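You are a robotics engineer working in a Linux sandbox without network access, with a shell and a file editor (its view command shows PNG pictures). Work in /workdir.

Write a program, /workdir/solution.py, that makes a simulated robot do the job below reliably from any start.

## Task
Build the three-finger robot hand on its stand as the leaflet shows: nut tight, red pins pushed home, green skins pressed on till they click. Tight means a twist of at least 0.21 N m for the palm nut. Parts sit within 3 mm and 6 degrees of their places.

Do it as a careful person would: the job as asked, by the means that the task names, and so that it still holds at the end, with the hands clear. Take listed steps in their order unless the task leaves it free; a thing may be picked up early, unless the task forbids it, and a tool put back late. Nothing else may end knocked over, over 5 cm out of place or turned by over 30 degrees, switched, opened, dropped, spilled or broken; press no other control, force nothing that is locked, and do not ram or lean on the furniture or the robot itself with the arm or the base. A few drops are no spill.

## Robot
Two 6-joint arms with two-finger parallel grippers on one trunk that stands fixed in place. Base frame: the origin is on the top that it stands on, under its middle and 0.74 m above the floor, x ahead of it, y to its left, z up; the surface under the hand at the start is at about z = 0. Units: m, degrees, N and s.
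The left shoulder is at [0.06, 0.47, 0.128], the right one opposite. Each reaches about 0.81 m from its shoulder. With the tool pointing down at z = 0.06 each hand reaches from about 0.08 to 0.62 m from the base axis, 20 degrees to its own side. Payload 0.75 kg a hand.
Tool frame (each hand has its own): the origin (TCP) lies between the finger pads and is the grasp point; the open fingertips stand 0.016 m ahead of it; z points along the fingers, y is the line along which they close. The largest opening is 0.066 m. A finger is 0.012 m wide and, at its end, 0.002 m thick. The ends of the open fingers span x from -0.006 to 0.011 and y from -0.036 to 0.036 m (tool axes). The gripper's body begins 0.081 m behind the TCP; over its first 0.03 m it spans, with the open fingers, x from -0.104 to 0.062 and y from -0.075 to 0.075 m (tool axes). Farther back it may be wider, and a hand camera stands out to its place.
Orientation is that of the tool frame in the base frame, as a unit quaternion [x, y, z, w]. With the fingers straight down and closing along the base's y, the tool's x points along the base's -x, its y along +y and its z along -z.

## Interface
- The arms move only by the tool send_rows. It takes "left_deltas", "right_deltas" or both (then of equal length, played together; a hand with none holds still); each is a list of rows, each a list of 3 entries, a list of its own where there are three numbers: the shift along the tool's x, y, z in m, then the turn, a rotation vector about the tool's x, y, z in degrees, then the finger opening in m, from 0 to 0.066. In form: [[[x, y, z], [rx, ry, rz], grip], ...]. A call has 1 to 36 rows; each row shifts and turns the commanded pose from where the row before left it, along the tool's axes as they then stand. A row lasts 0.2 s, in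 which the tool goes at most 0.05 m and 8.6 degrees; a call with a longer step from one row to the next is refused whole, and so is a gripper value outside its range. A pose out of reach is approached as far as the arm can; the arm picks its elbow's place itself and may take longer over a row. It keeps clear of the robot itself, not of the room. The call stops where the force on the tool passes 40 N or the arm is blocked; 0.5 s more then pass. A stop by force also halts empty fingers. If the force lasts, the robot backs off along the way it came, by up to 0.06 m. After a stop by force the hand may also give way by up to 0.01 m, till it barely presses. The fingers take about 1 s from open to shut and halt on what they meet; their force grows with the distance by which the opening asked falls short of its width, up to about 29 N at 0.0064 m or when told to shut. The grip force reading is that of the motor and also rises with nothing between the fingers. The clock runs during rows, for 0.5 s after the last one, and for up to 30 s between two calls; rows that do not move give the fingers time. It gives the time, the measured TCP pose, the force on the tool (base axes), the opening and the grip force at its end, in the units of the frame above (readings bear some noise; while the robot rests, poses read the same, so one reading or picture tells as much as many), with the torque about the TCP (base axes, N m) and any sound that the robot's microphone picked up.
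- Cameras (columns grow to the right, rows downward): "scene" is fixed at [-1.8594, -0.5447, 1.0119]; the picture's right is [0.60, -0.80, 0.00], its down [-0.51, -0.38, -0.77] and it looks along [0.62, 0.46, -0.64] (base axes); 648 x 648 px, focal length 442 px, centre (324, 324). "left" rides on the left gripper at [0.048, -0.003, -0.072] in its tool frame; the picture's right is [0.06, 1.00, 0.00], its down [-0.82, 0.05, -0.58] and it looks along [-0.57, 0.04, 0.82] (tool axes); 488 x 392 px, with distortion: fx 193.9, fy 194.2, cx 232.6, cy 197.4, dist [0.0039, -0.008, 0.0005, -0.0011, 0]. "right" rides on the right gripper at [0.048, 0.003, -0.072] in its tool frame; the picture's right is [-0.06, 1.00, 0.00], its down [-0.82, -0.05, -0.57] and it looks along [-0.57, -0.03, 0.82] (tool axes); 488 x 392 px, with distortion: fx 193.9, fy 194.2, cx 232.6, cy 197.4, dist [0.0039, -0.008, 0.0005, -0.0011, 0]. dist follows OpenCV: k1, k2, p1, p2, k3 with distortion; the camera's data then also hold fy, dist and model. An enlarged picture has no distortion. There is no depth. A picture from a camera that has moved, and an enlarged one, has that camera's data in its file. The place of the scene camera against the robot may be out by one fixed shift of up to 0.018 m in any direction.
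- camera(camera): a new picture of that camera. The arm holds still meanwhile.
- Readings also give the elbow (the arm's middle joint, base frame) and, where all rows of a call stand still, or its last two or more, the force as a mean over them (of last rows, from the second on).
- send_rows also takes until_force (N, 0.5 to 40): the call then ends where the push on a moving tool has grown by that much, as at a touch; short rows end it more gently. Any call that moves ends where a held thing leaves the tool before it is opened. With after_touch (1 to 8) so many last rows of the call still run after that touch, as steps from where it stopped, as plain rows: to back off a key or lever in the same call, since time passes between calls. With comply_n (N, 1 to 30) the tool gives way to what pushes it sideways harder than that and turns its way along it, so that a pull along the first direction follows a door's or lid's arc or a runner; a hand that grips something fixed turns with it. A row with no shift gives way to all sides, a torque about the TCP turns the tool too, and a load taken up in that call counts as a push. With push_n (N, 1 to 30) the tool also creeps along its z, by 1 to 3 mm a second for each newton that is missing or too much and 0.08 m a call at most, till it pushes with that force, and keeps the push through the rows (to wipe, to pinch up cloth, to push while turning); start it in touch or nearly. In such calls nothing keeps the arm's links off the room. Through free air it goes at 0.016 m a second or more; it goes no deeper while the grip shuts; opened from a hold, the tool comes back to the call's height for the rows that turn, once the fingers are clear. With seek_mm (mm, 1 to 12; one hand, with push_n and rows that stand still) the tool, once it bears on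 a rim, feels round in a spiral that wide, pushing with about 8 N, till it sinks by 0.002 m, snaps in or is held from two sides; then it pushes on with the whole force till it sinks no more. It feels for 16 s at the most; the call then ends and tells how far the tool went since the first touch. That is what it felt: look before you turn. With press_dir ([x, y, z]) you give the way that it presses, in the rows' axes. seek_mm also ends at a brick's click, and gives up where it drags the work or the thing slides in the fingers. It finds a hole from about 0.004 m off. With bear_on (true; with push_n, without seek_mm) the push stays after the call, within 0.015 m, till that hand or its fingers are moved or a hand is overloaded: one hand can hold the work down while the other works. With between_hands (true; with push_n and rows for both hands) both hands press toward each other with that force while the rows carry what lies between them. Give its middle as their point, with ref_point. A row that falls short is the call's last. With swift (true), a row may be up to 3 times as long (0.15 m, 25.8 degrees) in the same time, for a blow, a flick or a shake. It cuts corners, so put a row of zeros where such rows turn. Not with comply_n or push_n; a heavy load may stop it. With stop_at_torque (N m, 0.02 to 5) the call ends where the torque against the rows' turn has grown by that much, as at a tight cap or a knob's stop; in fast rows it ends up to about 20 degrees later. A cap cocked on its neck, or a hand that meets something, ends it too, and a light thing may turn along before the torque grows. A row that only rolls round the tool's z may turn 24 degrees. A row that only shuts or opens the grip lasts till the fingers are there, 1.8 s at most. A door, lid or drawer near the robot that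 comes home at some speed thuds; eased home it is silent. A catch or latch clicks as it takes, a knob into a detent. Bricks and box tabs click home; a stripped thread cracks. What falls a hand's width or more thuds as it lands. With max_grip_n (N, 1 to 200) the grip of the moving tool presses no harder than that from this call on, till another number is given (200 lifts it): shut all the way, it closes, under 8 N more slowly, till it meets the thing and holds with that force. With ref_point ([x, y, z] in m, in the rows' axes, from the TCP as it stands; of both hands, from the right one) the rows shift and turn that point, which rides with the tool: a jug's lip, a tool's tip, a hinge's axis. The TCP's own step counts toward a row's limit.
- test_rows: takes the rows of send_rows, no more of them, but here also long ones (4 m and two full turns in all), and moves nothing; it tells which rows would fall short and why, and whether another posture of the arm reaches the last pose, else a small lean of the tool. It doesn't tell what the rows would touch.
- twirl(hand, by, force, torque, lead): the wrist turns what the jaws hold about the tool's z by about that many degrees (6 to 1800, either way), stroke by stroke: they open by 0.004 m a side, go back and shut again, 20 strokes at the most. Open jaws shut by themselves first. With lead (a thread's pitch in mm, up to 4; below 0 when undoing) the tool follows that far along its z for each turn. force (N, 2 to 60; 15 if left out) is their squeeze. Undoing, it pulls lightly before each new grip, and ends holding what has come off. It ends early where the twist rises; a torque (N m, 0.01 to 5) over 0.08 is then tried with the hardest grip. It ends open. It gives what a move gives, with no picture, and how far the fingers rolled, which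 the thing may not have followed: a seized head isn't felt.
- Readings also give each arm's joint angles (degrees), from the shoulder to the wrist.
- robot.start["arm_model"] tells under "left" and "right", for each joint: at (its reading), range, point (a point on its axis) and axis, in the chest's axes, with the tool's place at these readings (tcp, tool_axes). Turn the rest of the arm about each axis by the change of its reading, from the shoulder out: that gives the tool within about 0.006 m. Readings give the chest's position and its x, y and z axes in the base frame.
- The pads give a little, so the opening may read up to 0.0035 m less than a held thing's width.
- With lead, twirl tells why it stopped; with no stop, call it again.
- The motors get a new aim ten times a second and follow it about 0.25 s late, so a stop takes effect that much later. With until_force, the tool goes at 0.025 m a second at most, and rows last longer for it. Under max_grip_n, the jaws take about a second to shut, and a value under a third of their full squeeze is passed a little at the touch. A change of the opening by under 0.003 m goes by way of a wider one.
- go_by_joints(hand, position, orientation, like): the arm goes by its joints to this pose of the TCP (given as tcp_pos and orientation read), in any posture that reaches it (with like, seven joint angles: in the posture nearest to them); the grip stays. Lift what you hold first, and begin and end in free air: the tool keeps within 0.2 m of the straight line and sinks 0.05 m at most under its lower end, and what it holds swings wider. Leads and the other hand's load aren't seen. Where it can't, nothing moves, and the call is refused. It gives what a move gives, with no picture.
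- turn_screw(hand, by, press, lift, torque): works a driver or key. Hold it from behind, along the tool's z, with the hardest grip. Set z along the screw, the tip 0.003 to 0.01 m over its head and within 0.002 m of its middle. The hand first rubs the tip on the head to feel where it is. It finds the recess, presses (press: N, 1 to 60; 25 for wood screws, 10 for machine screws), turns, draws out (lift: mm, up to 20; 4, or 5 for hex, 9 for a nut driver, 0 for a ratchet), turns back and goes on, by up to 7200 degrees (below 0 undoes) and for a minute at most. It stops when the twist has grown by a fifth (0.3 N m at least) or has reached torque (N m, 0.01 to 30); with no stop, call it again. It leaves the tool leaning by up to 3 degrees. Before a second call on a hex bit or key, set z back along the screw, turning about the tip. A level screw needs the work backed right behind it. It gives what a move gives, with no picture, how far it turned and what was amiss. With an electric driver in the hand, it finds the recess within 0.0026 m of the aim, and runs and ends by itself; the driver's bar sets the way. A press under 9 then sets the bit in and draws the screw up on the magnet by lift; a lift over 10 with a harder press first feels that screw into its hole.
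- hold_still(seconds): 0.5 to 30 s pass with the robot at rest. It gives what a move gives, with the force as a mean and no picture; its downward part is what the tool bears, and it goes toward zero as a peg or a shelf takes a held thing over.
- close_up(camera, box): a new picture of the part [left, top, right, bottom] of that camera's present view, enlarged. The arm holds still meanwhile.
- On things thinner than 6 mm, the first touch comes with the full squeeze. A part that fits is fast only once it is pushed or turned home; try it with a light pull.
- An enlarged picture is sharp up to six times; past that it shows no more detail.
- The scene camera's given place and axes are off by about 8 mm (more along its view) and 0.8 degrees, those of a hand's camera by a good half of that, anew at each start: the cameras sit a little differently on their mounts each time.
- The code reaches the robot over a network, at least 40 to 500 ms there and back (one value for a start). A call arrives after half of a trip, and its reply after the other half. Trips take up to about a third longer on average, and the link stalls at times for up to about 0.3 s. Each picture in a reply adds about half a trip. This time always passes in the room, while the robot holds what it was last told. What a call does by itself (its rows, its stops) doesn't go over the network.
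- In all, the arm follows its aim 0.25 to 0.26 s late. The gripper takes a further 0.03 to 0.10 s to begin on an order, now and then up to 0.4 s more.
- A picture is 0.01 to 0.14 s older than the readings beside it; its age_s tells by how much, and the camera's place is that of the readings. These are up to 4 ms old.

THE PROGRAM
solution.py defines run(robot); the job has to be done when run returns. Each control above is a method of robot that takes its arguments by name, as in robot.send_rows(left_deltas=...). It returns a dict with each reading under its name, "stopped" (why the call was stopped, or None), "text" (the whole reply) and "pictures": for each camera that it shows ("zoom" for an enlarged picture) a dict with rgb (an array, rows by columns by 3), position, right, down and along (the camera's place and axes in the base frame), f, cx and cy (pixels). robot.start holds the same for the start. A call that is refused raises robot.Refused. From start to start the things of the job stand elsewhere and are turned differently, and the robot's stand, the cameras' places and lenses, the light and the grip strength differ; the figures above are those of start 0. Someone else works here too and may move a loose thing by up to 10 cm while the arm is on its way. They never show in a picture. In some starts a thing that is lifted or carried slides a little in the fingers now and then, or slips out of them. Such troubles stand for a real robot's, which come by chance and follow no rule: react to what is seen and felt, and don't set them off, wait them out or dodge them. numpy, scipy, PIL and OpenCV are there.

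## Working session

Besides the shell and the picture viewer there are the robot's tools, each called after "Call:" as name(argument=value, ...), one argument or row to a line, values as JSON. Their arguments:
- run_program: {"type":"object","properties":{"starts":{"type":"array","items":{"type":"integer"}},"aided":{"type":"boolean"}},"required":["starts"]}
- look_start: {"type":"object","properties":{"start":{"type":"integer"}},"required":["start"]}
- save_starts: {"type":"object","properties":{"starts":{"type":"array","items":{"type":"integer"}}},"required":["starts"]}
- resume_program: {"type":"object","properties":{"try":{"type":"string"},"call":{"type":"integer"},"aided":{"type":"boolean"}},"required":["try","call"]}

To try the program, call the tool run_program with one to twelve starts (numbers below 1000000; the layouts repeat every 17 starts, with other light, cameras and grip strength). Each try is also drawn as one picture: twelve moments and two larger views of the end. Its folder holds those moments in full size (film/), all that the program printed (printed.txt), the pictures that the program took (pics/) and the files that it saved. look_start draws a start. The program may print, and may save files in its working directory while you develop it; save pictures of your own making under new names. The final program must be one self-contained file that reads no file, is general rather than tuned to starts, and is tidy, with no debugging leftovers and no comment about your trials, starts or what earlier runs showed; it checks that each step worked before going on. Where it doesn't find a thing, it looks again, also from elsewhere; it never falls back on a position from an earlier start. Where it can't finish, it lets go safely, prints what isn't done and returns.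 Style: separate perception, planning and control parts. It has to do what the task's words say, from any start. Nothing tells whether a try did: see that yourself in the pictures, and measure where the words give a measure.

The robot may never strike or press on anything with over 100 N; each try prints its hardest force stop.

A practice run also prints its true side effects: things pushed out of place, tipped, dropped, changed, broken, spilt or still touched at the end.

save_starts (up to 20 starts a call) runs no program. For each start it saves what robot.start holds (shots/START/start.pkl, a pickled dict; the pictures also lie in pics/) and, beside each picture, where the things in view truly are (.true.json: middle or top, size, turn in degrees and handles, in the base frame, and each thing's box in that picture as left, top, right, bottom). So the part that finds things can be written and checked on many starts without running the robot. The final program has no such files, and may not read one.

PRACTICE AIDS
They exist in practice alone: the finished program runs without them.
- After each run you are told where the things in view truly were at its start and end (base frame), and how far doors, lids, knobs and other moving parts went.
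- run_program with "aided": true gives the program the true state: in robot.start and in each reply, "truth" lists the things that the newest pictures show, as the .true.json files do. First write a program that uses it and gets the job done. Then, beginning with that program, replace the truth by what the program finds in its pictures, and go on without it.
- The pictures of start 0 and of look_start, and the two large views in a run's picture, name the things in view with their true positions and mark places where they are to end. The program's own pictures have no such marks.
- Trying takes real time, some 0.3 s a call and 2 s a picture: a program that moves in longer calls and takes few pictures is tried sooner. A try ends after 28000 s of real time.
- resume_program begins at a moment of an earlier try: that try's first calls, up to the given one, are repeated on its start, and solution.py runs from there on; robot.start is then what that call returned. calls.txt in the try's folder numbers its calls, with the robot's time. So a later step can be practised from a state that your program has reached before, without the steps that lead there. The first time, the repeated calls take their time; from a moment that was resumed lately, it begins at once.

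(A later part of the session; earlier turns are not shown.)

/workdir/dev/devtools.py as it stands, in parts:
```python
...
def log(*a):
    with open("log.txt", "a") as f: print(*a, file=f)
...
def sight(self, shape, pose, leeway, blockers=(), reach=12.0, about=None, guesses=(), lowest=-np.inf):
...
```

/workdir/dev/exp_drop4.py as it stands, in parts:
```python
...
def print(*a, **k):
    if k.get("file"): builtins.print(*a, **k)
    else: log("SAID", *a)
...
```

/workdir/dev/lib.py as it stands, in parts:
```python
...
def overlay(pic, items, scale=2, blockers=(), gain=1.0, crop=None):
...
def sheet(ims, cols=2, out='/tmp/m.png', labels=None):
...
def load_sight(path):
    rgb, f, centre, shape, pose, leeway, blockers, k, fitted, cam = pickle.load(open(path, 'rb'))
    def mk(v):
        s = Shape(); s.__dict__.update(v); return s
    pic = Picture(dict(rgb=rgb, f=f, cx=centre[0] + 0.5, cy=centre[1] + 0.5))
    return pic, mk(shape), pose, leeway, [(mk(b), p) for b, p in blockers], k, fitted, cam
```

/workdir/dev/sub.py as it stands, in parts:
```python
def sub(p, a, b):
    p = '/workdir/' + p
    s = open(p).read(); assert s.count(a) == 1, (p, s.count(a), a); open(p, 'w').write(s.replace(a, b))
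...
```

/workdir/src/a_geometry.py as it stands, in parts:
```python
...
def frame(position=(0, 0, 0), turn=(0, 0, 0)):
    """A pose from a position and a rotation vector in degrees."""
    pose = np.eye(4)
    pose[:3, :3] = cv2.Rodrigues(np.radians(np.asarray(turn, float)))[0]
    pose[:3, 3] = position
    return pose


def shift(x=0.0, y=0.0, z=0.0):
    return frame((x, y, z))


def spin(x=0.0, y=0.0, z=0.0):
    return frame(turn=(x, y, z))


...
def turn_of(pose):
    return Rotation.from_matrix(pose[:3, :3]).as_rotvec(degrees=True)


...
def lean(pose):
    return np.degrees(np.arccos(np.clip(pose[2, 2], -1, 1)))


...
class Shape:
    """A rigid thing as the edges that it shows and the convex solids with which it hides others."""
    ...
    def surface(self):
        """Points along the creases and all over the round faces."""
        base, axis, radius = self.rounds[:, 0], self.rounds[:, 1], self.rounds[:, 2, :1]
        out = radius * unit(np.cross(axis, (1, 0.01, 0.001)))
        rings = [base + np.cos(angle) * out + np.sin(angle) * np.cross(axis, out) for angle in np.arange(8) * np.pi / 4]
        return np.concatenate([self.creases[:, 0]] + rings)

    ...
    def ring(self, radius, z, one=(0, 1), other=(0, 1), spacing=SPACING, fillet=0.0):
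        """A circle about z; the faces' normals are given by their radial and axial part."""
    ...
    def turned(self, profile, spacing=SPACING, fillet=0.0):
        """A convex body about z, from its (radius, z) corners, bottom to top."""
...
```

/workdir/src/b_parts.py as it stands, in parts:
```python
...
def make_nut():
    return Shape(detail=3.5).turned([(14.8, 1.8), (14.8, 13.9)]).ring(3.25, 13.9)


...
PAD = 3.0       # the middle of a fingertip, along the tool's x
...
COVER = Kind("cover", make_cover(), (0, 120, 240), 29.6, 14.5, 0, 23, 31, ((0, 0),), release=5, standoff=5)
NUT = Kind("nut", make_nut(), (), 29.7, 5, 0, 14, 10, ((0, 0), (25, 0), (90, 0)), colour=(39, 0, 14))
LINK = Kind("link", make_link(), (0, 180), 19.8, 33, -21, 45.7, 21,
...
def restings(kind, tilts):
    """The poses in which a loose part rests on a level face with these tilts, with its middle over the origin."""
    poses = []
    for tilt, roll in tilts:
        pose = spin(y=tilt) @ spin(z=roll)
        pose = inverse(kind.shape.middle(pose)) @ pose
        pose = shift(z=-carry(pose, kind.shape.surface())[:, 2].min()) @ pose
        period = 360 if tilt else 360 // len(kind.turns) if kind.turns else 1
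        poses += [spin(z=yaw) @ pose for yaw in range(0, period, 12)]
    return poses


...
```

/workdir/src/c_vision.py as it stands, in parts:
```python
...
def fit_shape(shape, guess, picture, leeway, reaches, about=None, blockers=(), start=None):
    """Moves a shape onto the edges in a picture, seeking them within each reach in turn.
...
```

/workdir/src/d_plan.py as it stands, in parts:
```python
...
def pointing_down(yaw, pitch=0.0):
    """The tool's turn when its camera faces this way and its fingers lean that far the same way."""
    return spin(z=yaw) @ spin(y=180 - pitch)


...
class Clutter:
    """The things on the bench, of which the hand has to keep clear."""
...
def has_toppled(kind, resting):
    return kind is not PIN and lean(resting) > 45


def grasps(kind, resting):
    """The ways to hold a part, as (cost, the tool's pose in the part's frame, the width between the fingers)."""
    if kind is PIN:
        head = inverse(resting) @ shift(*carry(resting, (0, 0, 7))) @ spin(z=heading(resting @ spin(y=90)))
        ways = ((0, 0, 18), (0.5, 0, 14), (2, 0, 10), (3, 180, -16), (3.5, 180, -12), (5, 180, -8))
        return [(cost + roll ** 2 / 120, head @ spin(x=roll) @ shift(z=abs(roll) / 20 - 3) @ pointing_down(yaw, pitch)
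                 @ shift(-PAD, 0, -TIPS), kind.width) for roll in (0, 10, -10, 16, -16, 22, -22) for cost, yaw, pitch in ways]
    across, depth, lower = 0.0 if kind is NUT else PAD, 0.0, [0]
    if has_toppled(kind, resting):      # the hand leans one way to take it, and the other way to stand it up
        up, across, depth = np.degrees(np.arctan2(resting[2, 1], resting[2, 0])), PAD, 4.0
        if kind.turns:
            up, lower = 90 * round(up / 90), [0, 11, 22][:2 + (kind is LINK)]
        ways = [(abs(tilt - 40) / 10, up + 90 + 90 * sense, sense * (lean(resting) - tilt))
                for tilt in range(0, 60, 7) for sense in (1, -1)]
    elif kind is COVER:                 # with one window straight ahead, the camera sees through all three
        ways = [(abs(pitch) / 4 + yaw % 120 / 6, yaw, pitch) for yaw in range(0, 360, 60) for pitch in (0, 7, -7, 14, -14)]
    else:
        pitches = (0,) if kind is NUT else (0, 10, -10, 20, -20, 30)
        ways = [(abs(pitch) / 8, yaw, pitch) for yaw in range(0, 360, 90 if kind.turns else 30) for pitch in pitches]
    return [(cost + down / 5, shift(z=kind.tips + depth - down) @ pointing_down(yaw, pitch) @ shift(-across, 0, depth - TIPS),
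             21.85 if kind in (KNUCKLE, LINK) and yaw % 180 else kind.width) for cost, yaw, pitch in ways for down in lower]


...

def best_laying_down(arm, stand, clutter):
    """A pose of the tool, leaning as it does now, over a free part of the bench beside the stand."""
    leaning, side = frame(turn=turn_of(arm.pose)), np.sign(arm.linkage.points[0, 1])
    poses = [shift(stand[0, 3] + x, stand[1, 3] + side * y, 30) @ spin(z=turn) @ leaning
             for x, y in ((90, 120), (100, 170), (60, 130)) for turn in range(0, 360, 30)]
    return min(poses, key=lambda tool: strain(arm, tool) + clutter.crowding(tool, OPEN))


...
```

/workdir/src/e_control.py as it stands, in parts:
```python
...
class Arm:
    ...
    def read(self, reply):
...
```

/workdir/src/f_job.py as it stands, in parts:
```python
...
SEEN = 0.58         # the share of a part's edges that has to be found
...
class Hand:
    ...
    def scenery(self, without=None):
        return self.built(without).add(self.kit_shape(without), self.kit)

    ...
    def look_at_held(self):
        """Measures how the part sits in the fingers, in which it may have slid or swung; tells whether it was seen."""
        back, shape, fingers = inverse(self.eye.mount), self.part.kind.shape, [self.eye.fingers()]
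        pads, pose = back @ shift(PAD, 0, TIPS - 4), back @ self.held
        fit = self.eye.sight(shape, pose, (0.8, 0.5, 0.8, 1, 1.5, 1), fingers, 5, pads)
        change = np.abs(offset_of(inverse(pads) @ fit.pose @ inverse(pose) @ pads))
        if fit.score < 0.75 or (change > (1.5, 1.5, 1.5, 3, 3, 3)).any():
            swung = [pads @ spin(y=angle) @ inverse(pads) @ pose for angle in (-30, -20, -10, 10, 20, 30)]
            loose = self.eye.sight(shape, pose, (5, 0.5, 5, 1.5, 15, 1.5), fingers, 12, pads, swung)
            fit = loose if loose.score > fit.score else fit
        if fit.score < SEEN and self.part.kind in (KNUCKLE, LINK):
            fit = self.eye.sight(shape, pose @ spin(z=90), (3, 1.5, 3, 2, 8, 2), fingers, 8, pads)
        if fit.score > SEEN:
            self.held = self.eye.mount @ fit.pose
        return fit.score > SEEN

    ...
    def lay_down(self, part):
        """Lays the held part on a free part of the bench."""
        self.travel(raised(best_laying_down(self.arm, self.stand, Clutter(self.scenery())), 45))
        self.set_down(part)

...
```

```bash
cd /workdir && cat dev/lib.py dev/sub.py; sed -n 1,30p dev/spottest.py; grep -n -E "^PART|sight v|SPOT" runs/031_start174/log.txt | awk '/PART nut/{f=1} f' | head -40 | cut -c1-130
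```

```text
import glob, os, pickle, sys
import numpy as np, cv2
np.set_printoptions(precision=2, suppress=True, linewidth=200)
_src = ''.join(open(f).read() for f in sorted(glob.glob('/workdir/src/*.py')))
exec(compile(_src, 'src', 'exec'), globals())

def cam_pose(p):
    T = np.eye(4)
    T[:3, :3] = Rotation.from_matrix(np.array([p['right'], p['down'], p['along']]).T).as_matrix()
    T[:3, 3] = np.array(p['position']) * 1000
    return T

def overlay(pic, items, scale=2, blockers=(), gain=1.0, crop=None):
    im = np.clip(255 * (pic.rgb / 255.) ** (1 / gain), 0, 255).astype(np.uint8)
    im = cv2.resize(im, None, fx=scale, fy=scale, interpolation=cv2.INTER_CUBIC)
    for k, (shape, pose) in enumerate(items):
        others = [it for j, it in enumerate(items) if j != k] + list(blockers)
        pts, px, nr = edges_in(pic, pose, *visible_edges(shape, pose, others))
        if not len(pts): continue
        d, t = pic.crossings(px, nr, 2)
        ok = ((np.abs(d) < 1) & (t > 0.25)).any(1)
        for (u, v), o in zip((px + 0.5) * scale - 0.5, ok):
            cv2.circle(im, (int(round(u * 16)), int(round(v * 16))), 14, (0, 255, 0) if o else (255, 0, 255), -1, cv2.LINE_AA, 4)
    if crop is not None:
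        im = im[int(crop[1]*scale):int(crop[3]*scale), int(crop[0]*scale):int(crop[2]*scale)]
    return im[::-1, ::-1]

def sheet(ims, cols=2, out='/tmp/m.png', labels=None):
    h = max(i.shape[0] for i in ims); w = max(i.shape[1] for i in ims)
    rows = (len(ims) + cols - 1) // cols
    M = np.zeros((h * rows, w * cols, 3), np.uint8)
    for k, i in enumerate(ims):
        y, x = (k // cols) * h, (k % cols) * w
        M[y:y + i.shape[0], x:x + i.shape[1]] = i
        cv2.putText(M, str(labels[k] if labels else k), (x + 3, y + 14), 0, 0.5, (255, 255, 0), 1)
    cv2.imwrite(out, M[..., ::-1])

def tool_pose(r, h):
    T = np.eye(4); T[:3, :3] = Rotation.from_quat(r[h + '_orientation']).as_matrix(); T[:3, 3] = np.array(r[h + '_tcp_pos']) * 1000
    return T

def load_sight(path):
    rgb, f, centre, shape, pose, leeway, blockers, k, fitted, cam = pickle.load(open(path, 'rb'))
    def mk(v):
        s = Shape(); s.__dict__.update(v); return s
    pic = Picture(dict(rgb=rgb, f=f, cx=centre[0] + 0.5, cy=centre[1] + 0.5))
    return pic, mk(shape), pose, leeway, [(mk(b), p) for b, p in blockers], k, fitted, cam
def sub(p, a, b):
    p = '/workdir/' + p
    s = open(p).read(); assert s.count(a) == 1, (p, s.count(a), a); open(p, 'w').write(s.replace(a, b))
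A, B, C, D, P, E, F = ['src/' + n + '.py' for n in 'a_geometry b_parts c_vision d_eye d_plan e_control f_job'.split()]
import sys, re, time; sys.path.insert(0,'/workdir/dev')
from lib import *
KINDS = {k.name: k for k in (KNUCKLE, COVER, NUT, LINK, PIN, CORE, SKIN)}
def cases(run='027'):
    out=[]
    for d in sorted(glob.glob('/workdir/runs/%s_start*'%run)):
        kind=None
        for l in open(d+'/log.txt'):
            if l.startswith('DROP'): kind=l.split()[1]; tr=[]; n=0; done=False
            elif l.startswith('  TRUE'):
                m=re.search(r'\[(.*)\] (\S+) (\S+)',l); tr.append((np.array(m.group(1).split(),float),float(m.group(3))))
            elif l.startswith('HOLD') or l.startswith('RESULT'): done=True
            elif l.startswith('SPOT') and kind and not done and n<3:
                n+=1; out.append((d,int(l.split()[1][1:]),kind,list(tr),float(l.split()[3])))
    return out
class FakeEye(Eye):
    def __init__(self, wide, closes, cam): self.wide,self.closes,self.cam=wide,closes,cam; self.used=[]
    @property
    def pose(self): return self.cam
    def overview(self,*a): return self.wide
    def take(self, points, margin=6.0, detail=12.0):
        mid=points.mean(0)
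        for c in self.closes:
            px=c.project(mid)
            if (np.abs(px-c.size/2)<c.size*0.22).all(): self.used.append(c); return c
        w=self.wide; k=self.closes[0].f/w.f; px=w.project(mid)
        M=np.array([[k,0,244-k*px[0]],[0,k,196-k*px[1]]])
        rgb=cv2.warpAffine(w.rgb,M,(488,392),flags=cv2.INTER_CUBIC,borderMode=cv2.BORDER_REPLICATE).astype(float)
        rgb=np.clip(rgb+np.random.default_rng(0).normal(0,1.0,rgb.shape),0,255).astype(np.uint8)
        cen=M@np.r_[w.centre,1]
377:PART nut 4 loose t523 call 273
379:  sight v073 x2.4 score 0.96 n 119 off [-0.09  0.17  1.26  0.23 -0.03 -0.03]
400:PART nut 4 lost t555 call 289
404:  sight v075 x1.8 score 1.00 n 109 off [-0.24  0.29 -0.42  0.02  0.01 -0.03]
406:  sight v076 x1.5 score 0.99 n 112 off [ 0.01 -0.1   0.05 -0.03  0.05 -0.1 ]
409:  sight v077 x1.9 score 0.99 n 104 off [ 0.43 -0.02 -0.04 -0.59  0.26  0.13]
410:  sight v078 x4.2 score 0.98 n 97 off [-0.32 -0.03  0.91 -0.03  0.01  0.  ]
411:SPOT v079 score 1.00 n 97 [174.23 148.68  16.58] lean 0 looks 1 2.0s
412:PART nut 4 loose t580 call 301
414:  sight v081 x2.4 score 0.95 n 119 off [-0.72 -1.34 -0.87 -0.03 -0.3  -0.08]
431:PART nut 4 ill held t610 call 315
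433:  sight v082 x1.7 score 0.94 n 110 off [-0.22 -0.05 -0.82 -0.11 -0.42 -0.01]
434:  sight v083 x1.3 score 0.98 n 47 off [ 0.52 -0.06 -0.08 -0.15  0.18 -0.02]
443:PART nut 4 loose t626 call 324
445:  sight v084 x2.4 score 0.96 n 119 off [ 0.16  0.41  1.03  0.2   0.01 -0.01]
464:PART nut 4 lost t651 call 338
468:  sight v086 x1.9 score 1.00 n 109 off [ 0.04 -0.05 -0.2  -0.05 -0.02 -0.14]
470:  sight v087 x1.5 score 1.00 n 112 off [-0.07 -0.02 -0.13  0.05  0.14  0.01]
473:  sight v088 x1.9 score 0.98 n 104 off [ 0.58  0.03  0.06 -0.45  0.27  0.18]
474:  sight v089 x4.2 score 0.18 n 97 off [-0.74 -0.17  0.01 -0.01  0.   -0.  ]
475:SPOT v090 score 0.92 n 97 [170.71 189.04  14.68] lean 0 looks 1 2.0s
476:PART nut 4 loose t677 call 350
478:  sight v092 x2.4 score 0.80 n 119 off [-0.99 -0.83 -1.77 -0.04 -0.26 -0.02]
494:PART nut 4 held t708 call 364
495:  sight v093 x1.7 score 0.82 n 89 off [ 0.97  0.05 -0.94 -0.04 -0.71  0.01]
497:  sight v094 x1.9 score 0.75 n 802 off [ 0.4   0.09 -1.02  0.13 -0.04  0.06]
500:  sight v095 x1.7 score 0.84 n 89 off [ 0.2  -0.05 -0.   -0.11 -0.68 -0.01]
501:  sight v096 x2.0 score 0.74 n 802 off [-0.32 -0.19 -0.06 -0.11  0.11  0.01]
515:  sight v097 x1.8 score 0.72 n 120 off [ 0.7  -0.97 -1.11  0.11  0.09 -0.  ]
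526:  sight v098 x1.8 score 0.72 n 119 off [ 0.53 -0.96  0.13  0.16  0.08  0.  ]
538:  sight v099 x1.8 score 0.68 n 120 off [ 0.05 -1.08  1.08  0.14  0.04 -0.  ]
549:  sight v100 x1.8 score 0.73 n 120 off [ 0.4  -0.67  1.01  0.14  0.09 -0.  ]
561:  sight v101 x1.8 score 0.75 n 120 off [ 0.28 -0.56  1.17  0.13  0.06 -0.  ]
573:  sight v102 x1.8 score 0.77 n 120 off [ 0.09 -0.71  1.05  0.09  0.05 -0.  ]
584:  sight v103 x1.8 score 0.72 n 120 off [ 0.73 -0.64  0.86  0.14  0.08 -0.  ]
595:  sight v104 x1.8 score 0.76 n 119 off [ 0.43 -0.3   1.03  0.1   0.08 -0.  ]
607:  sight v105 x1.8 score 0.76 n 119 off [ 0.63 -0.6   0.67  0.13  0.08 -0.  ]
617:  sight v106 x1.8 score 0.72 n 119 off [ 0.25 -0.8   0.67  0.14  0.07  0.  ]
627:  sight v107 x1.8 score 0.71 n 118 off [ 0.33 -1.04  0.86  0.11  0.07  0.  ]
637:  sight v108 x1.8 score 0.70 n 119 off [ 0.76 -0.85  1.07  0.18  0.03 -0.  ]
```

```bash
cd /workdir && cat > /tmp/nb.py <<'EOF'
import sys; sys.path.insert(0,'/workdir/dev')
from lib import *
FLIP = shift(z=15.7) @ spin(x=180)
def nut(r,h,det=3.5):
    return Shape(detail=det).turned([(r, 1.8-h), (r, 1.8)]).turned([(14.8, 1.8), (14.8, 13.9)]).ring(3.25, 13.9).ring(3.25, 1.8-h, (0,-1),(0,-1))
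for n in (92,93,95):
    pic, shape, pose, leeway, blockers, k, fitted, cam = load_sight('/workdir/runs/031_start174/s%03d.pkl'%n)
    for h in (1.8,2.5,3,3.5,4):
      out=[]
      for r in (7.8,8.0,8.2,8.4,8.6,8.8):
        s=nut(r,h); g=fitted@FLIP
        f=fit_shape(s,g,pic,(2,2,2,2,2,0.01),(6,4,2,2),None,blockers)
        out.append('%.2f/%d'%(f.score,f.count))
      print(n,h,out)
pic, shape, pose, leeway, blockers, k, fitted, cam = load_sight('/workdir/runs/031_start174/s092.pkl')
s=nut(8.3,1.8); f=fit_shape(s,fitted@FLIP,pic,(2,2,2,2,2,0.01),(6,4,2,2),None,blockers)
a=overlay(pic,[(s,f.pose)],4,blockers,crop=(170,110,320,270)); b=overlay(pic,[],4,crop=(170,110,320,270))
sheet([a,b])
EOF
python3 /tmp/nb.py
```

```text
92 1.8 ['0.71/144', '0.76/145', '0.81/169', '0.83/170', '0.84/172', '0.84/162']
92 2.5 ['0.75/149', '0.76/151', '0.82/171', '0.86/161', '0.88/155', '0.88/159']
92 3 ['0.75/155', '0.77/149', '0.82/156', '0.86/151', '0.90/155', '0.86/160']
92 3.5 ['0.76/149', '0.77/153', '0.87/150', '0.88/150', '0.91/152', '0.85/158']
92 4 ['0.78/148', '0.80/149', '0.85/151', '0.86/152', '0.92/153', '0.89/154']
93 1.8 ['0.58/137', '0.62/138', '0.72/138', '0.68/141', '0.70/142', '0.77/142']
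93 2.5 ['0.63/139', '0.63/140', '0.61/141', '0.80/143', '0.88/144', '0.88/144']
93 3 ['0.68/139', '0.69/140', '0.73/141', '0.86/143', '0.94/144', '0.94/144']
93 3.5 ['0.67/139', '0.69/140', '0.75/141', '0.86/143', '0.93/144', '0.91/144']
93 4 ['0.67/141', '0.71/142', '0.69/143', '0.84/145', '0.87/147', '0.84/146']
95 1.8 ['0.63/137', '0.62/138', '0.65/139', '0.72/141', '0.78/142', '0.84/142']
95 2.5 ['0.68/139', '0.67/140', '0.76/141', '0.87/143', '0.90/144', '0.92/144']
95 3 ['0.68/139', '0.71/140', '0.77/141', '0.88/143', '0.95/144', '0.88/144']
95 3.5 ['0.70/138', '0.74/140', '0.75/142', '0.86/143', '0.89/145', '0.82/144']
95 4 ['0.67/140', '0.69/143', '0.75/145', '0.80/145', '0.83/147', '0.82/146']
```

View /tmp/m.png

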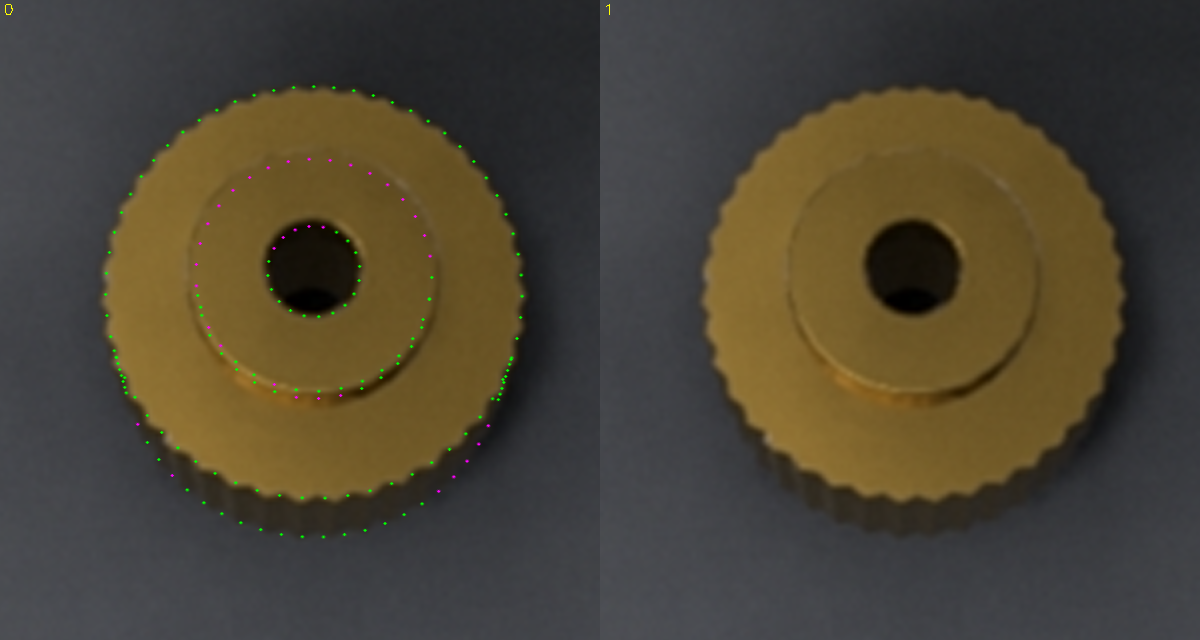

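```bash
cd /workdir && cat > /tmp/nb.py <<'EOF'
import sys,re; sys.path.insert(0,'/workdir/dev')
from lib import *
def nut(r,h,top=13.9,det=3.5):
    return Shape(detail=det).turned([(r, 0), (r, h)]).turned([(14.8, h), (14.8, top)]).ring(3.25, top).ring(3.25, 0, (0,-1),(0,-1))
S=[]
for d in sorted(glob.glob('/workdir/runs/031_start*'))+sorted(glob.glob('/workdir/runs/028_start*')):
    on=False; flip=False; c=0
    for l in open(d+'/log.txt'):
        if l.startswith('PART'): on=l.startswith('PART nut'); st=l.split()[3]; first=True
        if l.startswith('  TRUE palm nut'): flip=float(l.split()[-1])>135; c=0
        if l.startswith('REGRIP'): on=False
        m=re.match(r'  sight v(\d+) x\S+ score (\S+) n (\d+)',l)
        if on and m and st in('held','ill') and c<4:
            p=d+'/s%s.pkl'%m.group(1)
            if not os.path.exists(p): continue
            x=load_sight(p)
            if x[1].detail==3.5 and abs(x[1].surface()[:,2].max()-13.9)<0.1: S.append((d[-3:],m.group(1),flip,x)); c+=1
    
print(len(S), sum(s[2] for s in S))
pickle.dump([(a,b) for a,b,_,_ in S],open('/tmp/nutcases.pkl','wb'))
def run(s,x,flip):
    pic, shape, pose, leeway, blockers, k, fitted, cam = x
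    g=fitted@(shift(z=16.9)@spin(x=180) if flip else np.eye(4))
    return fit_shape(s,g,pic,(1,1,2,1.5,1.5,0.01),(9,6,4,2,2),None,blockers)
for h in (1.8,2.5,3,3.3):
  for r in (8.65,):
    s=nut(r,h)
    print(h,r,'up',np.mean([run(s,x,0).score for _,_,f,x in S if not f]).round(3),'flip',np.mean([run(s,x,1).score for _,_,f,x in S if f]).round(3))
s=nut(8.65,3)
for a,b,f,x in S:
    u,v=run(s,x,0),run(s,x,1)
    if f or v.score>u.score-0.2: print(a,b,f,'%.2f/%d %.2f/%d'%(u.score,u.count,v.score,v.count))
EOF
python3 /tmp/nb.py
```

```text
83 25
1.8 8.65 up 0.934 flip 0.748
2.5 8.65 up 0.954 flip 0.888
3 8.65 up 0.957 flip 0.923
3.3 8.65 up 0.955 flip 0.908
174 093 True 0.84/88 0.95/143
174 095 True 0.83/88 0.95/143
174 097 True 0.81/118 0.83/173
175 081 False 0.84/96 0.83/148
178 080 True 0.86/116 0.95/171
178 091 True 0.84/89 0.89/144
178 093 True 0.84/89 0.94/144
178 095 True 0.77/117 0.80/171
179 093 True 0.88/88 0.95/143
179 095 True 0.84/88 0.95/142
179 097 True 0.82/118 0.85/173
179 246 True 0.83/118 0.91/174
180 079 True 0.83/109 0.93/164
180 102 True 0.87/113 0.93/167
180 113 True 0.87/116 0.93/171
180 115 True 0.87/116 0.94/171
180 117 True 0.85/117 0.82/172
181 089 True 0.84/89 0.97/144
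182 084 True 0.86/89 0.97/145
182 085 True 0.85/89 0.98/145
182 096 True 0.85/91 0.97/147
182 097 True 0.84/91 0.96/147
183 083 True 0.86/117 0.95/173
183 085 True 0.85/116 0.94/170
183 087 True 0.83/118 0.88/173
183 124 True 0.84/90 0.92/145
```

```bash
cd /workdir
python3 - <<'EOF'
import sys; sys.path.insert(0,'dev')
from sub import *
sub(B,'''    return Shape(detail=3.5).turned([(14.8, 1.8), (14.8, 13.9)]).ring(3.25, 13.9)''',
'''    shape = Shape(detail=3.5).turned([(8.65, 0), (8.65, 3)]).turned([(14.8, 3), (14.8, 13.9)])
    return shape.ring(3.25, 13.9).ring(3.25, 0, (0, -1), (0, -1))''')
sub(B,'((0, 0), (25, 0), (90, 0)), colour=(39, 0, 14))','((0, 0), (25, 0), (90, 0), (180, 0), (160, 0)), colour=(39, 0, 14))')
sub(B,'period = 360 if tilt else','period = 360 if tilt % 180 else')
sub(P,'''    if has_toppled(kind, resting):      # the hand leans one way to take it, and the other way to stand it up
''','''    if is_upside_down(kind, resting):   # the hand leans one way to take it, and the other way to stand it on its edge
        across, depth, lower = PAD, 4.0, [4]
        ways = [(0, yaw, 180 + pitch) for yaw in range(0, 360, 30) for pitch in (47, -43)]
    elif has_toppled(kind, resting):    # the same, to stand it up
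''')
sub(P,'''def grasps(kind, resting):''','''def is_upside_down(kind, resting):
    return kind is NUT and lean(resting) > 135


def grasps(kind, resting):''')
sub(P,'''def best_laying_down(arm, stand, clutter):
    """A pose of the tool, leaning as it does now, over a free part of the bench beside the stand."""
    leaning, side = frame(turn=turn_of(arm.pose)), np.sign(arm.linkage.points[0, 1])
''','''def best_laying_down(arm, kind, stand, clutter, held):
    """A pose of the tool over a free part of the bench, leaning as it does now or so as to set a part on its edge."""
    leaning, side = frame(turn=turn_of(arm.pose)), np.sign(arm.linkage.points[0, 1])
    if is_upside_down(kind, arm.pose @ held) and abs(held[0, 2]) > 0.5:
        leaning = pointing_down(0, np.clip(-np.degrees(np.arctan(held[2, 2] / held[0, 2])), -45, 52))
''')
sub(F,'best_laying_down(self.arm, self.stand, Clutter(self.scenery()))','best_laying_down(self.arm, part.kind, self.stand, Clutter(self.scenery()), self.held)')
sub(F,'''        if fit.score > SEEN:
            self.held = self.eye.mount @ fit.pose
''','''        if fit.score < 0.9 and self.part.kind is NUT:
            other = self.eye.sight(shape, pose @ shift(z=16.9) @ spin(x=180), (2, 0.5, 2, 1, 3, 1), fingers, 5, pads)
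            fit = other if other.score > fit.score + 0.03 else fit
        if fit.score > SEEN:
            self.held = self.eye.mount @ fit.pose
''')
EOF
sed -n 30,80p dev/spottest.py
```

```text
        cen=M@np.r_[w.centre,1]
        p=Picture(dict(rgb=rgb,f=w.f*k,cx=cen[0]+.5,cy=cen[1]+.5)); p.grain=self.closes[0].grain; p.fake=True
        self.used.append(p); return p
def load_case(c):
    d,n,kind,tr,old=c
    pic,shape,poses,reach,blockers,k,fitted,cam=load_sight('%s/s%03d.pkl'%(d,n))
    closes=[Picture(dict(rgb=r,f=f,cx=ce[0]+.5,cy=ce[1]+.5)) for r,f,ce in k['close']]
    K=KINDS[kind]
    base=shape.middle(poses[0]); h=carry(poses[0],shape.surface())[:,2].min()
    return FakeEye(pic,closes,cam),K,np.array([*base[:2,3],h]),reach,blockers
def run_case(c):
    eye,K,place,reach,blockers=load_case(c); t=time.process_time()
    fit=eye.spot(K,place,reach,blockers)
    P=eye.cam@fit.pose; mid=K.shape.middle(P)[:3,3]
    errs=[(np.linalg.norm(mid-p),abs(lean(P)-t_),p,t_) for p,t_ in c[3]]
    e=min(errs,key=lambda x:x[0]) if errs else (99,99,None,None)
    good=e[0]<13 and (e[1]<16 or (K in (NUT,) and 180-e[1]<16))
    return '%s v%03d %-7s old %.2f new %.2f n%3d %s lean %3.0f  d%3.0f truelean %s looks %d%s %4.1fs'%(c[0][-3:],c[1],c[2],c[4],fit.score,fit.count,'GOOD' if good else 'bad ',lean(P),e[0],e[3],len(eye.used),'f' if any(getattr(u,'fake',0) for u in eye.used) else ' ',time.process_time()-t)
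if __name__=='__main__':
    from multiprocessing import Pool
    cs=[c for c in cases() if len(sys.argv)<2 or c[2] in sys.argv[1:] or c[0][-3:]+':%d'%c[1] in sys.argv[1:]]
    cs.sort(key=lambda c:c[2])
    with Pool(2) as p:
        for r in p.imap(run_case,cs): print(r,flush=True)
```

```bash
cd /workdir && sed -i "s/cs=\[c for c in cases() if/cs=[c for c in cases(os.environ.get('RUN','027')) if/; s/ or (K in (NUT,) and 180-e\[1\]<16)//" dev/spottest.py && RUN=031 python3 dev/spottest.py nut; RUN=027 python3 dev/spottest.py nut; RUN=029 python3 dev/spottest.py nut | head
```

```text
174 v079 nut     old 1.00 new 0.96 n107 bad  lean   8  d 15 truelean 0.0 looks 1   2.6s
174 v090 nut     old 0.92 new 0.97 n142 bad  lean 180  d 15 truelean 180.0 looks 1   2.1s
175 v077 nut     old 0.71 new 0.88 n168 GOOD lean  90  d  3 truelean 90.0 looks 1   2.4s
175 v089 nut     old 0.95 new 0.95 n116 GOOD lean   0  d  1 truelean 0.0 looks 1   2.6s
176 v083 nut     old 0.94 new 0.97 n122 GOOD lean  29  d  3 truelean 30.0 looks 1   2.7s
176 v094 nut     old 0.94 new 0.97 n121 GOOD lean  25  d  3 truelean 24.0 looks 1   2.6s
177 v072 nut     old 0.95 new 0.94 n108 GOOD lean   8  d 13 truelean 0.0 looks 1   2.4s
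177 v095 nut     old 0.95 new 0.94 n108 GOOD lean   7  d 13 truelean 0.0 looks 1   2.6s
178 v077 nut     old 0.86 new 0.94 n170 GOOD lean 180  d  9 truelean 180.0 looks 1   2.6s
178 v088 nut     old 0.86 new 0.95 n176 GOOD lean 160  d 10 truelean 160.0 looks 1   2.7s
179 v079 nut     old 0.98 new 0.98 n121 GOOD lean  25  d  6 truelean 26.0 looks 1   2.5s
179 v090 nut     old 0.88 new 0.88 n167 GOOD lean 180  d  6 truelean 180.0 looks 1   2.6s
180 v076 nut     old 0.90 new 0.92 n166 GOOD lean 180  d  8 truelean 180.0 looks 1   2.8s
180 v110 nut     old 0.90 new 0.95 n142 GOOD lean 178  d  8 truelean 180.0 looks 1   2.5s
181 v086 nut     old 0.90 new 0.97 n142 GOOD lean 180  d  5 truelean 180.0 looks 1   2.4s
181 v097 nut     old 0.94 new 0.96 n116 GOOD lean   0  d  6 truelean 0.0 looks 1   2.4s
182 v081 nut     old 0.90 new 0.93 n169 GOOD lean 178  d  3 truelean 180.0 looks 1   2.6s
183 v072 nut     old 0.98 new 0.95 n105 GOOD lean   5  d  3 truelean 0.0 looks 1   2.5s
183 v080 nut     old 0.89 new 0.96 n136 GOOD lean 180  d  3 truelean 180.0 looks 1   2.5s
130 v024 nut     old 0.58 new 0.94 n122 GOOD lean  29  d  7 truelean 29.0 looks 1   2.5s
130 v026 nut     old 0.55 new 0.95 n122 GOOD lean  29  d  6 truelean 29.0 looks 1   2.6s
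130 v028 nut     old 0.50 new 0.94 n122 GOOD lean  29  d  6 truelean 29.0 looks 1   2.5s
131 v023 nut     old 1.00 new 0.99 n 95 GOOD lean   0  d  4 truelean 0.0 looks 1   2.6s
132 v019 nut     old 0.88 new 0.91 n103 GOOD lean   5  d  5 truelean 0.0 looks 1   2.2s
133 v025 nut     old 0.51 new 0.95 n122 GOOD lean  22  d  4 truelean 22.0 looks 1   2.5s
133 v027 nut     old 0.59 new 0.95 n121 GOOD lean  22  d  3 truelean 22.0 looks 1   2.6s
133 v029 nut     old 0.89 new 0.97 n122 GOOD lean  22  d  4 truelean 22.0 looks 1   2.5s
134 v018 nut     old 0.46 new 0.96 n123 GOOD lean  27  d  3 truelean 27.0 looks 1   2.5s
134 v020 nut     old 0.61 new 0.95 n122 GOOD lean  27  d  2 truelean 27.0 looks 1   2.5s
134 v022 nut     old 0.60 new 0.95 n123 GOOD lean  28  d  1 truelean 27.0 looks 1   2.2s
135 v022 nut     old 0.65 new 0.95 n120 GOOD lean  18  d  7 truelean 19.0 looks 1   2.3s
135 v024 nut     old 0.52 new 0.95 n122 GOOD lean  18  d  7 truelean 19.0 looks 1   2.4s
135 v026 nut     old 0.74 new 0.94 n119 GOOD lean  18  d  7 truelean 19.0 looks 1   2.3s
136 v018 nut     old 0.45 new 0.97 n121 GOOD lean  28  d  5 truelean 28.0 looks 1   2.3s
136 v020 nut     old 0.43 new 0.97 n121 GOOD lean  27  d  5 truelean 28.0 looks 1   2.4s
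136 v022 nut     old 0.48 new 0.95 n123 GOOD lean  28  d  5 truelean 28.0 looks 1   2.4s
137 v018 nut     old 0.47 new 0.98 n122 GOOD lean  25  d  6 truelean 25.0 looks 1   2.4s
137 v020 nut     old 0.90 new 0.99 n122 GOOD lean  25  d  5 truelean 25.0 looks 1   2.2s
138 v018 nut     old 1.00 new 0.95 n105 GOOD lean   6  d  5 truelean 0.0 looks 1   2.4s
139 v018 nut     old 1.00 new 0.96 n104 GOOD lean   8  d  6 truelean 0.0 looks 1   2.3s
140 v018 nut     old 0.56 new 0.98 n123 bad  lean  25  d 16 truelean 26.0 looks 1   2.6s
140 v020 nut     old 0.47 new 1.00 n121 bad  lean  25  d 16 truelean 26.0 looks 1   2.7s
140 v022 nut     old 0.54 new 0.98 n122 bad  lean  25  d 16 truelean 26.0 looks 1   2.7s
141 v022 nut     old 0.52 new 0.99 n122 GOOD lean  25  d  4 truelean 23.0 looks 1   2.5s
141 v024 nut     old 0.54 new 0.99 n121 GOOD lean  25  d  3 truelean 23.0 looks 1   2.3s
141 v026 nut     old 0.55 new 0.99 n122 GOOD lean  25  d  4 truelean 23.0 looks 1   2.2s
```

```bash
cd /workdir && cat > dev/ep.py <<'EOF'
import sys,re
run,st=sys.argv[1],sys.argv[2]
L=open('/workdir/runs/%s_start%s/log.txt'%(run,st)).read().split('\n')
ends=[i for i,l in enumerate(L) if l.startswith('RESULT link:FAIL')]
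pat=re.compile(sys.argv[4] if len(sys.argv)>4 else r'^(PART|DROP|  TRUE|SAID|RESULT|SPOT|HOLD|LOWER|MISS|ENTER)')
e=ends[int(sys.argv[3])]
s=max(i for i in range(e) if L[i].startswith('DROP'))
for i in range(s,e+1):
    if pat.match(L[i]): print(i+1,L[i][:175])
EOF
python3 dev/ep.py 031 174 0 | head -24; python3 dev/ep.py 031 174 0 '^    t' | sed -n '8,22p'
```

```text
2212 DROP link lift tilt 10
2215   TRUE finger link [173. -42.  94.] 178.0 0
2216   TRUE finger link [ 225. -278.   12.] -170.0 92
2217   TRUE finger link [ 181. -328.   42.] -89.0 0
2218 SAID x: DROP
2219 PART link 6 lost t5081 call 1962
2230 SPOT v300 score 0.76 n 182 [ 217.56 -274.13   11.44] lean 93 looks 1 15.4s
2231 PART link 6 loose t5108 call 1974
2241 LOWER to 0 gap -0.4 beside [0.13 0.37 0.  ]
2245 HOLD True ill held [-30.61   0.    27.67 152.18   0.01  96.  ] gap 19.6 32.9 lean 28 base 141 [  38.22   14.75  118.22   11.1    71.32 -160.74]
2248 PART link 6 ill held t5156 call 1988
2251 SAID link: a move fell short
2253 PART link 6 ill held t5171 call 1991
2256 SAID link: a move fell short
2258 PART link 6 ill held t5175 call 1993
2261 SAID link: a move fell short
2263 PART link 6 ill held t5178 call 1995
2266 SAID link: a move fell short
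2268 PART link 6 ill held t5182 call 1997
2271 SAID link: a move fell short
2273 PART link 6 ill held t5185 call 1999
2276 SAID link: a move fell short
2278 PART link 6 ill held t5189 call 2001
2281 SAID link: a move fell short
2234     t5139 r rows 4 at [ 245.4  -267.98   65.36] lead [-0.01  0.2  -0.03 -0.09 -0.05 -0.11] F [-3.3 -4.1 -0.5] gap 30.9 tw -0.04   
2235     t5141 r rows 5 at [ 245.51 -267.79   57.82] lead [-0.16  0.75  0.39  0.09 -0.14 -0.28] F [0.8 0.4 3.1] gap 30.9 tw 0.03   
2236     t5142 r rows 5 at [ 245.86 -268.05   50.32] lead [-0.15  0.63  0.5   0.1  -0.33  0.1 ] F [1.2 2.  3.5] gap 30.9 tw 0.02   
2237     t5144 r rows 5 at [ 245.6  -268.04   42.89] lead [-0.02  0.69  0.43  0.08 -0.28  0.08] F [-0.6  0.7  4.2] gap 30.9 tw 0.02   
2238     t5146 r rows 5 at [ 245.63 -268.24   35.45] lead [ 0.01  0.8   0.31 -0.03 -0.12  0.03] F [-0.3  1.1  4.6] gap 30.9 tw 0.03   
2239     t5147 r rows 5 at [ 245.66 -268.35   28.13] lead [-0.05  0.69  0.47  0.11 -0.36 -0.15] F [0.6 0.1 3.3] gap 30.9 tw -0.00   
2240     t5149 r rows 5 at [ 245.81 -267.85   22.01] lead [-0.    0.78  0.38  0.03 -0.13 -0.28] F [1.7 0.5 4.3] gap 30.9 tw 0.00   
2242     t5150 r rows 3 at [ 245.71 -267.84   22.02] lead [ 0.01 -0.06  0.05 -0.02 -0.1   0.13] F [ 1.   0.7 -1.5] gap 30.9 tw -0.00   
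2244     t5151 r rows 1 at [ 245.71 -267.85   22.01] lead [-0.01  0.01 -0.02 -0.    0.01 -0.01] F [ 0.5 -0.5  0.1] gap 19.6 tw 0.00   
2246     t5154 r rows 10 at [ 246.06 -267.35   51.62] lead [ 0.04 -0.06  0.02 -0.11  0.15  0.07] F [2.6 1.7 0.1] gap 19.6 tw 0.03   
2247     t5156 r rows 7 at [ 246.86 -266.79   76.4 ] lead [ 0.01 -0.2   0.22 -0.   -0.06  0.18] F [ 3.4  3.3 -0.9] gap 19.6 tw -0.01   
2249     t5170 r rows 70 at [ 174.06 -275.32  139.64] lead [  0.27   7.28   3.22   4.53  -2.73 -11.04] F [-0.9 -2.9  3.8] gap 19.6 tw -0.03   
2252     t5171 r rows 1 at [ 173.86 -275.21  139.13] lead [-0.11 -0.04  0.34  0.01  0.1   0.  ] F [-0.6 -3.2  3.9] gap 19.6 tw 0.01   
2254     t5174 r rows 19 at [ 173.1  -274.26  139.97] lead [ -0.02   7.05   3.2    4.23  -2.88 -11.05] F [-1.7 -3.1  4.2] gap 19.6 tw -0.02   
2257     t5175 r rows 1 at [ 173.03 -274.16  139.47] lead [-0.03 -0.09  0.3  -0.1   0.05  0.1 ] F [ 0.  -2.3  3.7] gap 19.6 tw -0.07   
```

```bash
cd /workdir && python3 dev/ep.py 031 176 0 | head -40;  python3 dev/ep.py 031 177 0 | head -40
```

```text
1065 DROP link lift tilt 7
1068   TRUE finger link [182. -22.  94.] -179.0 0
1069   TRUE finger link [124.   9.  94.] 122.0 0
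1070   TRUE finger link [ 193. -350.   30.] -66.0 106
1071 SAID x: DROP
1072 PART link 7 lost t1918 call 862
1083 SPOT v218 score 0.77 n 223 [ 193.5  -343.14   29.07] lean 104 looks 1 15.4s
1084 PART link 7 loose t1943 call 874
1090 SAID link: a move fell short
1091 PART link 7 loose t1972 call 878
1100 LOWER to 0 gap 12.9 beside [ 0.76 -0.69  0.  ]
1104 SAID link: something is in the fingers' way
1105 PART link 7 loose t1992 call 887
1109 SAID link: a move fell short
1110 PART link 7 lost t1998 call 888
1121 SPOT v227 score 0.85 n 166 [ 194.84 -346.99   28.88] lean 107 looks 1 11.6s
1122 PART link 7 loose t2027 call 901
1128 LOWER to 0 gap 37.1 beside [-0.63  0.47  0.  ]
1132 SAID link: something is in the fingers' way
1133 PART link 7 loose t2060 call 908
1137 SAID link: a move fell short
1138 PART link 7 loose t2065 call 909
1145 LOWER to 0 gap 21.7 beside [0.25 0.33 0.  ]
1149 SAID link: something is in the fingers' way
1150 PART link 7 lost t2082 call 916
1161 SPOT v236 score 0.84 n 185 [ 193.51 -347.53   30.18] lean 108 looks 1 14.2s
1162 PART link 7 loose t2112 call 929
1167 LOWER to 0 gap 38.5 beside [-0.25 -0.6   0.  ]
1171 SAID link: something is in the fingers' way
1172 PART link 7 loose t2147 call 935
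1176 SAID link: a move fell short
1177 PART link 7 loose t2153 call 936
1185 LOWER to 0 gap 22.3 beside [0.77 0.3  0.  ]
1189 SAID link: something is in the fingers' way
1191 RESULT link:FAIL 263s
1251 DROP link lift tilt 9
1254   TRUE finger link [242. -44.  94.] -28.0 0
1255   TRUE finger link [ 196. -220.   37.] 92.0 67
1256   TRUE finger link [ 200. -325.   42.] -87.0 0
1257 SAID x: DROP
1258 PART link 6 lost t2119 call 945
1269 SPOT v181 score 0.80 n 137 [ 191.16 -218.22   32.89] lean 66 looks 3 23.2s
1270 PART link 6 loose t2150 call 959
1281 LOWER to 0 gap 0.5 beside [1.   1.56 0.  ]
1289 HOLD True held [ -12.82    0.     45.66 -175.85   -0.17  -38.36] gap 19.6 31.1 lean 42 base 182 [ 73.5   25.23  97.98 -14.32  95.27 161.19]
1292 PART link 6 held t2217 call 978
1307 LOWER to 11 gap 11.1 beside [ 0.3   0.97 -0.01]
1308 ENTER gap 11.1 beside [ 0.3   0.97 -0.01]
1311 LOWER to 0 gap 1.0 beside [ 0.71  0.94 -0.01]
1318 RESULT link:FAIL 136s
```

```bash
cd /workdir && sed -n '1989,1991p' runs/031_start174/calls.txt | cut -c1-300; python3 dev/ep.py 031 176 0 '^(    t|SAID)' | sed -n '6,40p' | cut -c1-130; sed -n 1311,1318p runs/031_start177/log.txt | cut -c1-200; ls runs/031_start174 | grep -v -E "^(s|v)[0-9]|^ck_"
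```

```text
1989 5164.4 s send_rows
1990 5170.2 s send_rows
1991 5171.0 s send_rows
1079     t1937 r rows 1 at [ 185.29 -292.54  167.36] lead [-0.12  0.01 -0.01  0.02 -0.01 -0.21] F [-0.4 -0.1 -0.4] gap 66.1 tw -0.
1080     t1943 r rows 27 at [ 253.15 -316.04  217.47] lead [ 0.13 -0.11 -0.01 -0.08  0.07  0.21] F [ 0.9  0.4 -2.2] gap 66.1 tw 0.
1085     t1971 r rows 50 at [ 178.74 -355.5    95.7 ] lead [ 0.28  2.55  2.11  1.39 -3.87 -2.52] F [ 0.6 -0.3  5.7] gap 32.9 tw 0.
1087     t1972 r rows 8 at [ 178.81 -355.54   94.69] lead [ 0.14  3.37  2.17  1.47 -4.24 -3.77] F [-1.1 -1.4  5.3] gap 32.9 tw -0.
1090 SAID link: a move fell short
1092     t1978 r rows 18 at [ 180.32 -353.6    79.85] lead [-0.11 -0.65  0.11 -0.02  0.05  0.18] F [-1.4 -2.   0.6] gap 32.9 tw -0
1094     t1980 r rows 5 at [ 180.58 -354.29   76.37] lead [ 0.08 -0.04 -0.25 -0.15  0.16  0.08] F [-1.8 -0.1 -2.8] gap 32.9 tw 0.0
1095     t1982 r rows 6 at [ 181.39 -353.61   70.07] lead [ 0.04  0.79  0.41 -0.12 -0.16 -0.36] F [ 1.  -0.8  5.3] gap 32.9 tw -0.
1096     t1984 r rows 6 at [ 181.49 -353.4    63.3 ] lead [-0.21  0.6   0.45 -0.09 -0.04 -0.42] F [ 0.8 -0.5  5.6] gap 32.9 tw 0.0
1097     t1986 r rows 6 at [ 181.74 -354.24   56.1 ] lead [-0.11  0.54  0.43  0.04 -0.   -0.26] F [0.8 0.6 5.5] gap 32.9 tw 0.01  
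1098     t1987 r rows 6 at [ 181.8  -354.6    49.31] lead [ 0.13  0.58  0.5   0.12 -0.2  -0.45] F [ 0.  -0.6  3. ] gap 32.9 tw 0.0
1099     t1989 r rows 6 at [ 182.01 -354.93   48.28] lead [ 0.21  1.96  1.08  0.92 -1.7  -2.  ] F [ 1.  -2.9  6.1] gap 33.1 tw -0.
1101     t1992 r rows 11 at [ 183.71 -354.77   86.87] lead [ 0.4   0.54  1.11  0.31 -1.52 -1.22] F [ 2.8 -0.6 -1.9] gap 32.9 tw -0
1104 SAID link: something is in the fingers' way
1106     t1998 r rows 20 at [ 189.37 -352.7   111.32] lead [ 0.52  3.94  4.4   2.57 -6.64 -5.93] F [-1.3 -2.4  4.7] gap 32.9 tw -0
1109 SAID link: a move fell short
1111     t2008 r rows 44 at [ 173.06 -262.37  288.52] lead [ 0.02  0.2  -0.06 -0.1   0.1   0.07] F [1.6 1.6 3.1] gap 32.9 tw 0.01 
1113     t2013 r rows 17 at [ 175.44 -245.05  185.56] lead [-0.1  -0.23 -0.27  0.04  0.27 -0.02] F [-0.9 -2.  -2.8] gap 32.9 tw 0.
1115     t2020 r rows 29 at [ 186.16 -292.92  167.77] lead [-0.04  0.06 -0.01  0.11  0.12 -0.27] F [ 1.1  0.7 -0.6] gap 32.9 tw 0.
1117     t2022 r rows 1 at [ 185.89 -292.74  167.79] lead [ 0.02  0.08 -0.04 -0.03  0.1  -0.15] F [ 0.1  2.8 -1. ] gap 66.1 tw -0.
1118     t2027 r rows 23 at [ 232.4  -333.95  217.85] lead [ 0.2  -0.   -0.03 -0.17  0.11  0.54] F [ 0.   0.5 -1.7] gap 66.1 tw 0.
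1123     t2052 r rows 45 at [ 185.95 -353.52   82.9 ] lead [ 0.12  0.36 -0.18 -0.02 -0.28 -0.14] F [-1.1  0.9 -2.5] gap 31.0 tw -0
1125     t2054 r rows 4 at [ 187.03 -351.9    80.11] lead [ 0.04 -0.16  0.11 -0.16  0.1  -0.03] F [ 0.5 -0.8 -0.9] gap 31.0 tw 0.0
1126     t2056 r rows 6 at [ 186.38 -351.87   75.36] lead [-0.45  0.69  0.82 -0.   -0.83 -0.42] F [-0.8 -1.   5.6] gap 31.0 tw 0.0
1127     t2058 r rows 6 at [ 186.19 -352.17   74.96] lead [-0.52  1.44  1.45 -0.25 -2.21 -0.46] F [-2.  -1.8  4.5] gap 31.0 tw 0.0
1129     t2060 r rows 6 at [ 185.65 -351.15   89.43] lead [-0.68  0.65  1.11 -0.19 -1.82 -0.55] F [ 1.   0.4 -1.6] gap 31.0 tw -0.
1132 SAID link: something is in the fingers' way
1134     t2065 r rows 18 at [ 183.91 -352.43  100.88] lead [-0.04  2.64  2.9  -1.74 -4.93  2.26] F [-2.1 -1.4  5.4] gap 31.0 tw 0.
1137 SAID link: a move fell short
1139     t2072 r rows 18 at [ 180.12 -355.87   77.96] lead [-0.32 -1.27  0.04  0.52  0.69 -1.14] F [-1.1 -0.5  0.1] gap 31.0 tw 0.
1141     t2074 r rows 4 at [ 177.5  -357.38   76.06] lead [-0.24 -0.56  0.05  0.02  0.02 -0.56] F [ 0.6  1.2 -2.2] gap 31.0 tw 0.0
1142     t2076 r rows 6 at [ 178.19 -357.34   68.53] lead [-0.04  0.12  0.54 -0.21 -0.1  -0.04] F [-1.1 -0.2  4.9] gap 31.0 tw 0.0
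1143     t2078 r rows 6 at [ 178.18 -357.18   60.81] lead [-0.28  0.2   0.41  0.12  0.09 -0.78] F [-1.7  0.1  6.5] gap 31.0 tw 0.0
1144     t2079 r rows 6 at [ 178.26 -357.3    57.09] lead [-0.51  0.82  1.01  0.32 -1.22 -1.19] F [-1.7 -1.8  5.4] gap 31.0 tw 0.0
1146     t2082 r rows 10 at [ 178.09 -356.1    84.17] lead [-0.47  0.09  0.74  0.05 -0.87 -0.98] F [ 1.3  0.3 -2.9] gap 31.0 tw -0
LOWER to 0 gap 1.0 beside [ 0.71  0.94 -0.01]
    t2240 r rows 6 at [198.83   7.76 128.55] lead [ 0.08  1.65  0.09 -0.23  0.56 -0.14] F [-2.8 -5.6  3.8] gap 19.6 tw 0.01   
PRESS gap 0.6 beside [ 0.13 -0.86  0.  ] []
    t2242 r rows 3 at [199.03   7.75 128.64] lead [-0.02 -0.02  0.08  0.16 -0.08 -0.11] F [-1.  -0.5 -4.4] gap 19.6 tw 0.04   
    t2243 r rows 1 at [199.1    7.79 128.99] lead [ 0.17 -0.02  0.1  -0.45 -0.16  0.54] F [ 0.3  1.1 -1.2] gap 28.5 tw -0.02   
    t2246 r rows 11 at [201.33  -5.61 170.81] lead [ 0.18  0.15 -0.34  0.06  0.25 -0.14] F [-0.4 -1.  -0.9] gap 28.5 tw -0.05   
    t2255 r rows 37 at [ 220.7  -330.46  259.79] lead [ 0.1  -0.04 -0.01  0.12  0.04  0.05] F [1.7 1.4 1. ] gap 28.5 tw -0.00   
RESULT link:FAIL 136s
calls.txt
film
film.png
log.txt
pics
printed.txt
solution.py
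truth.txt
```

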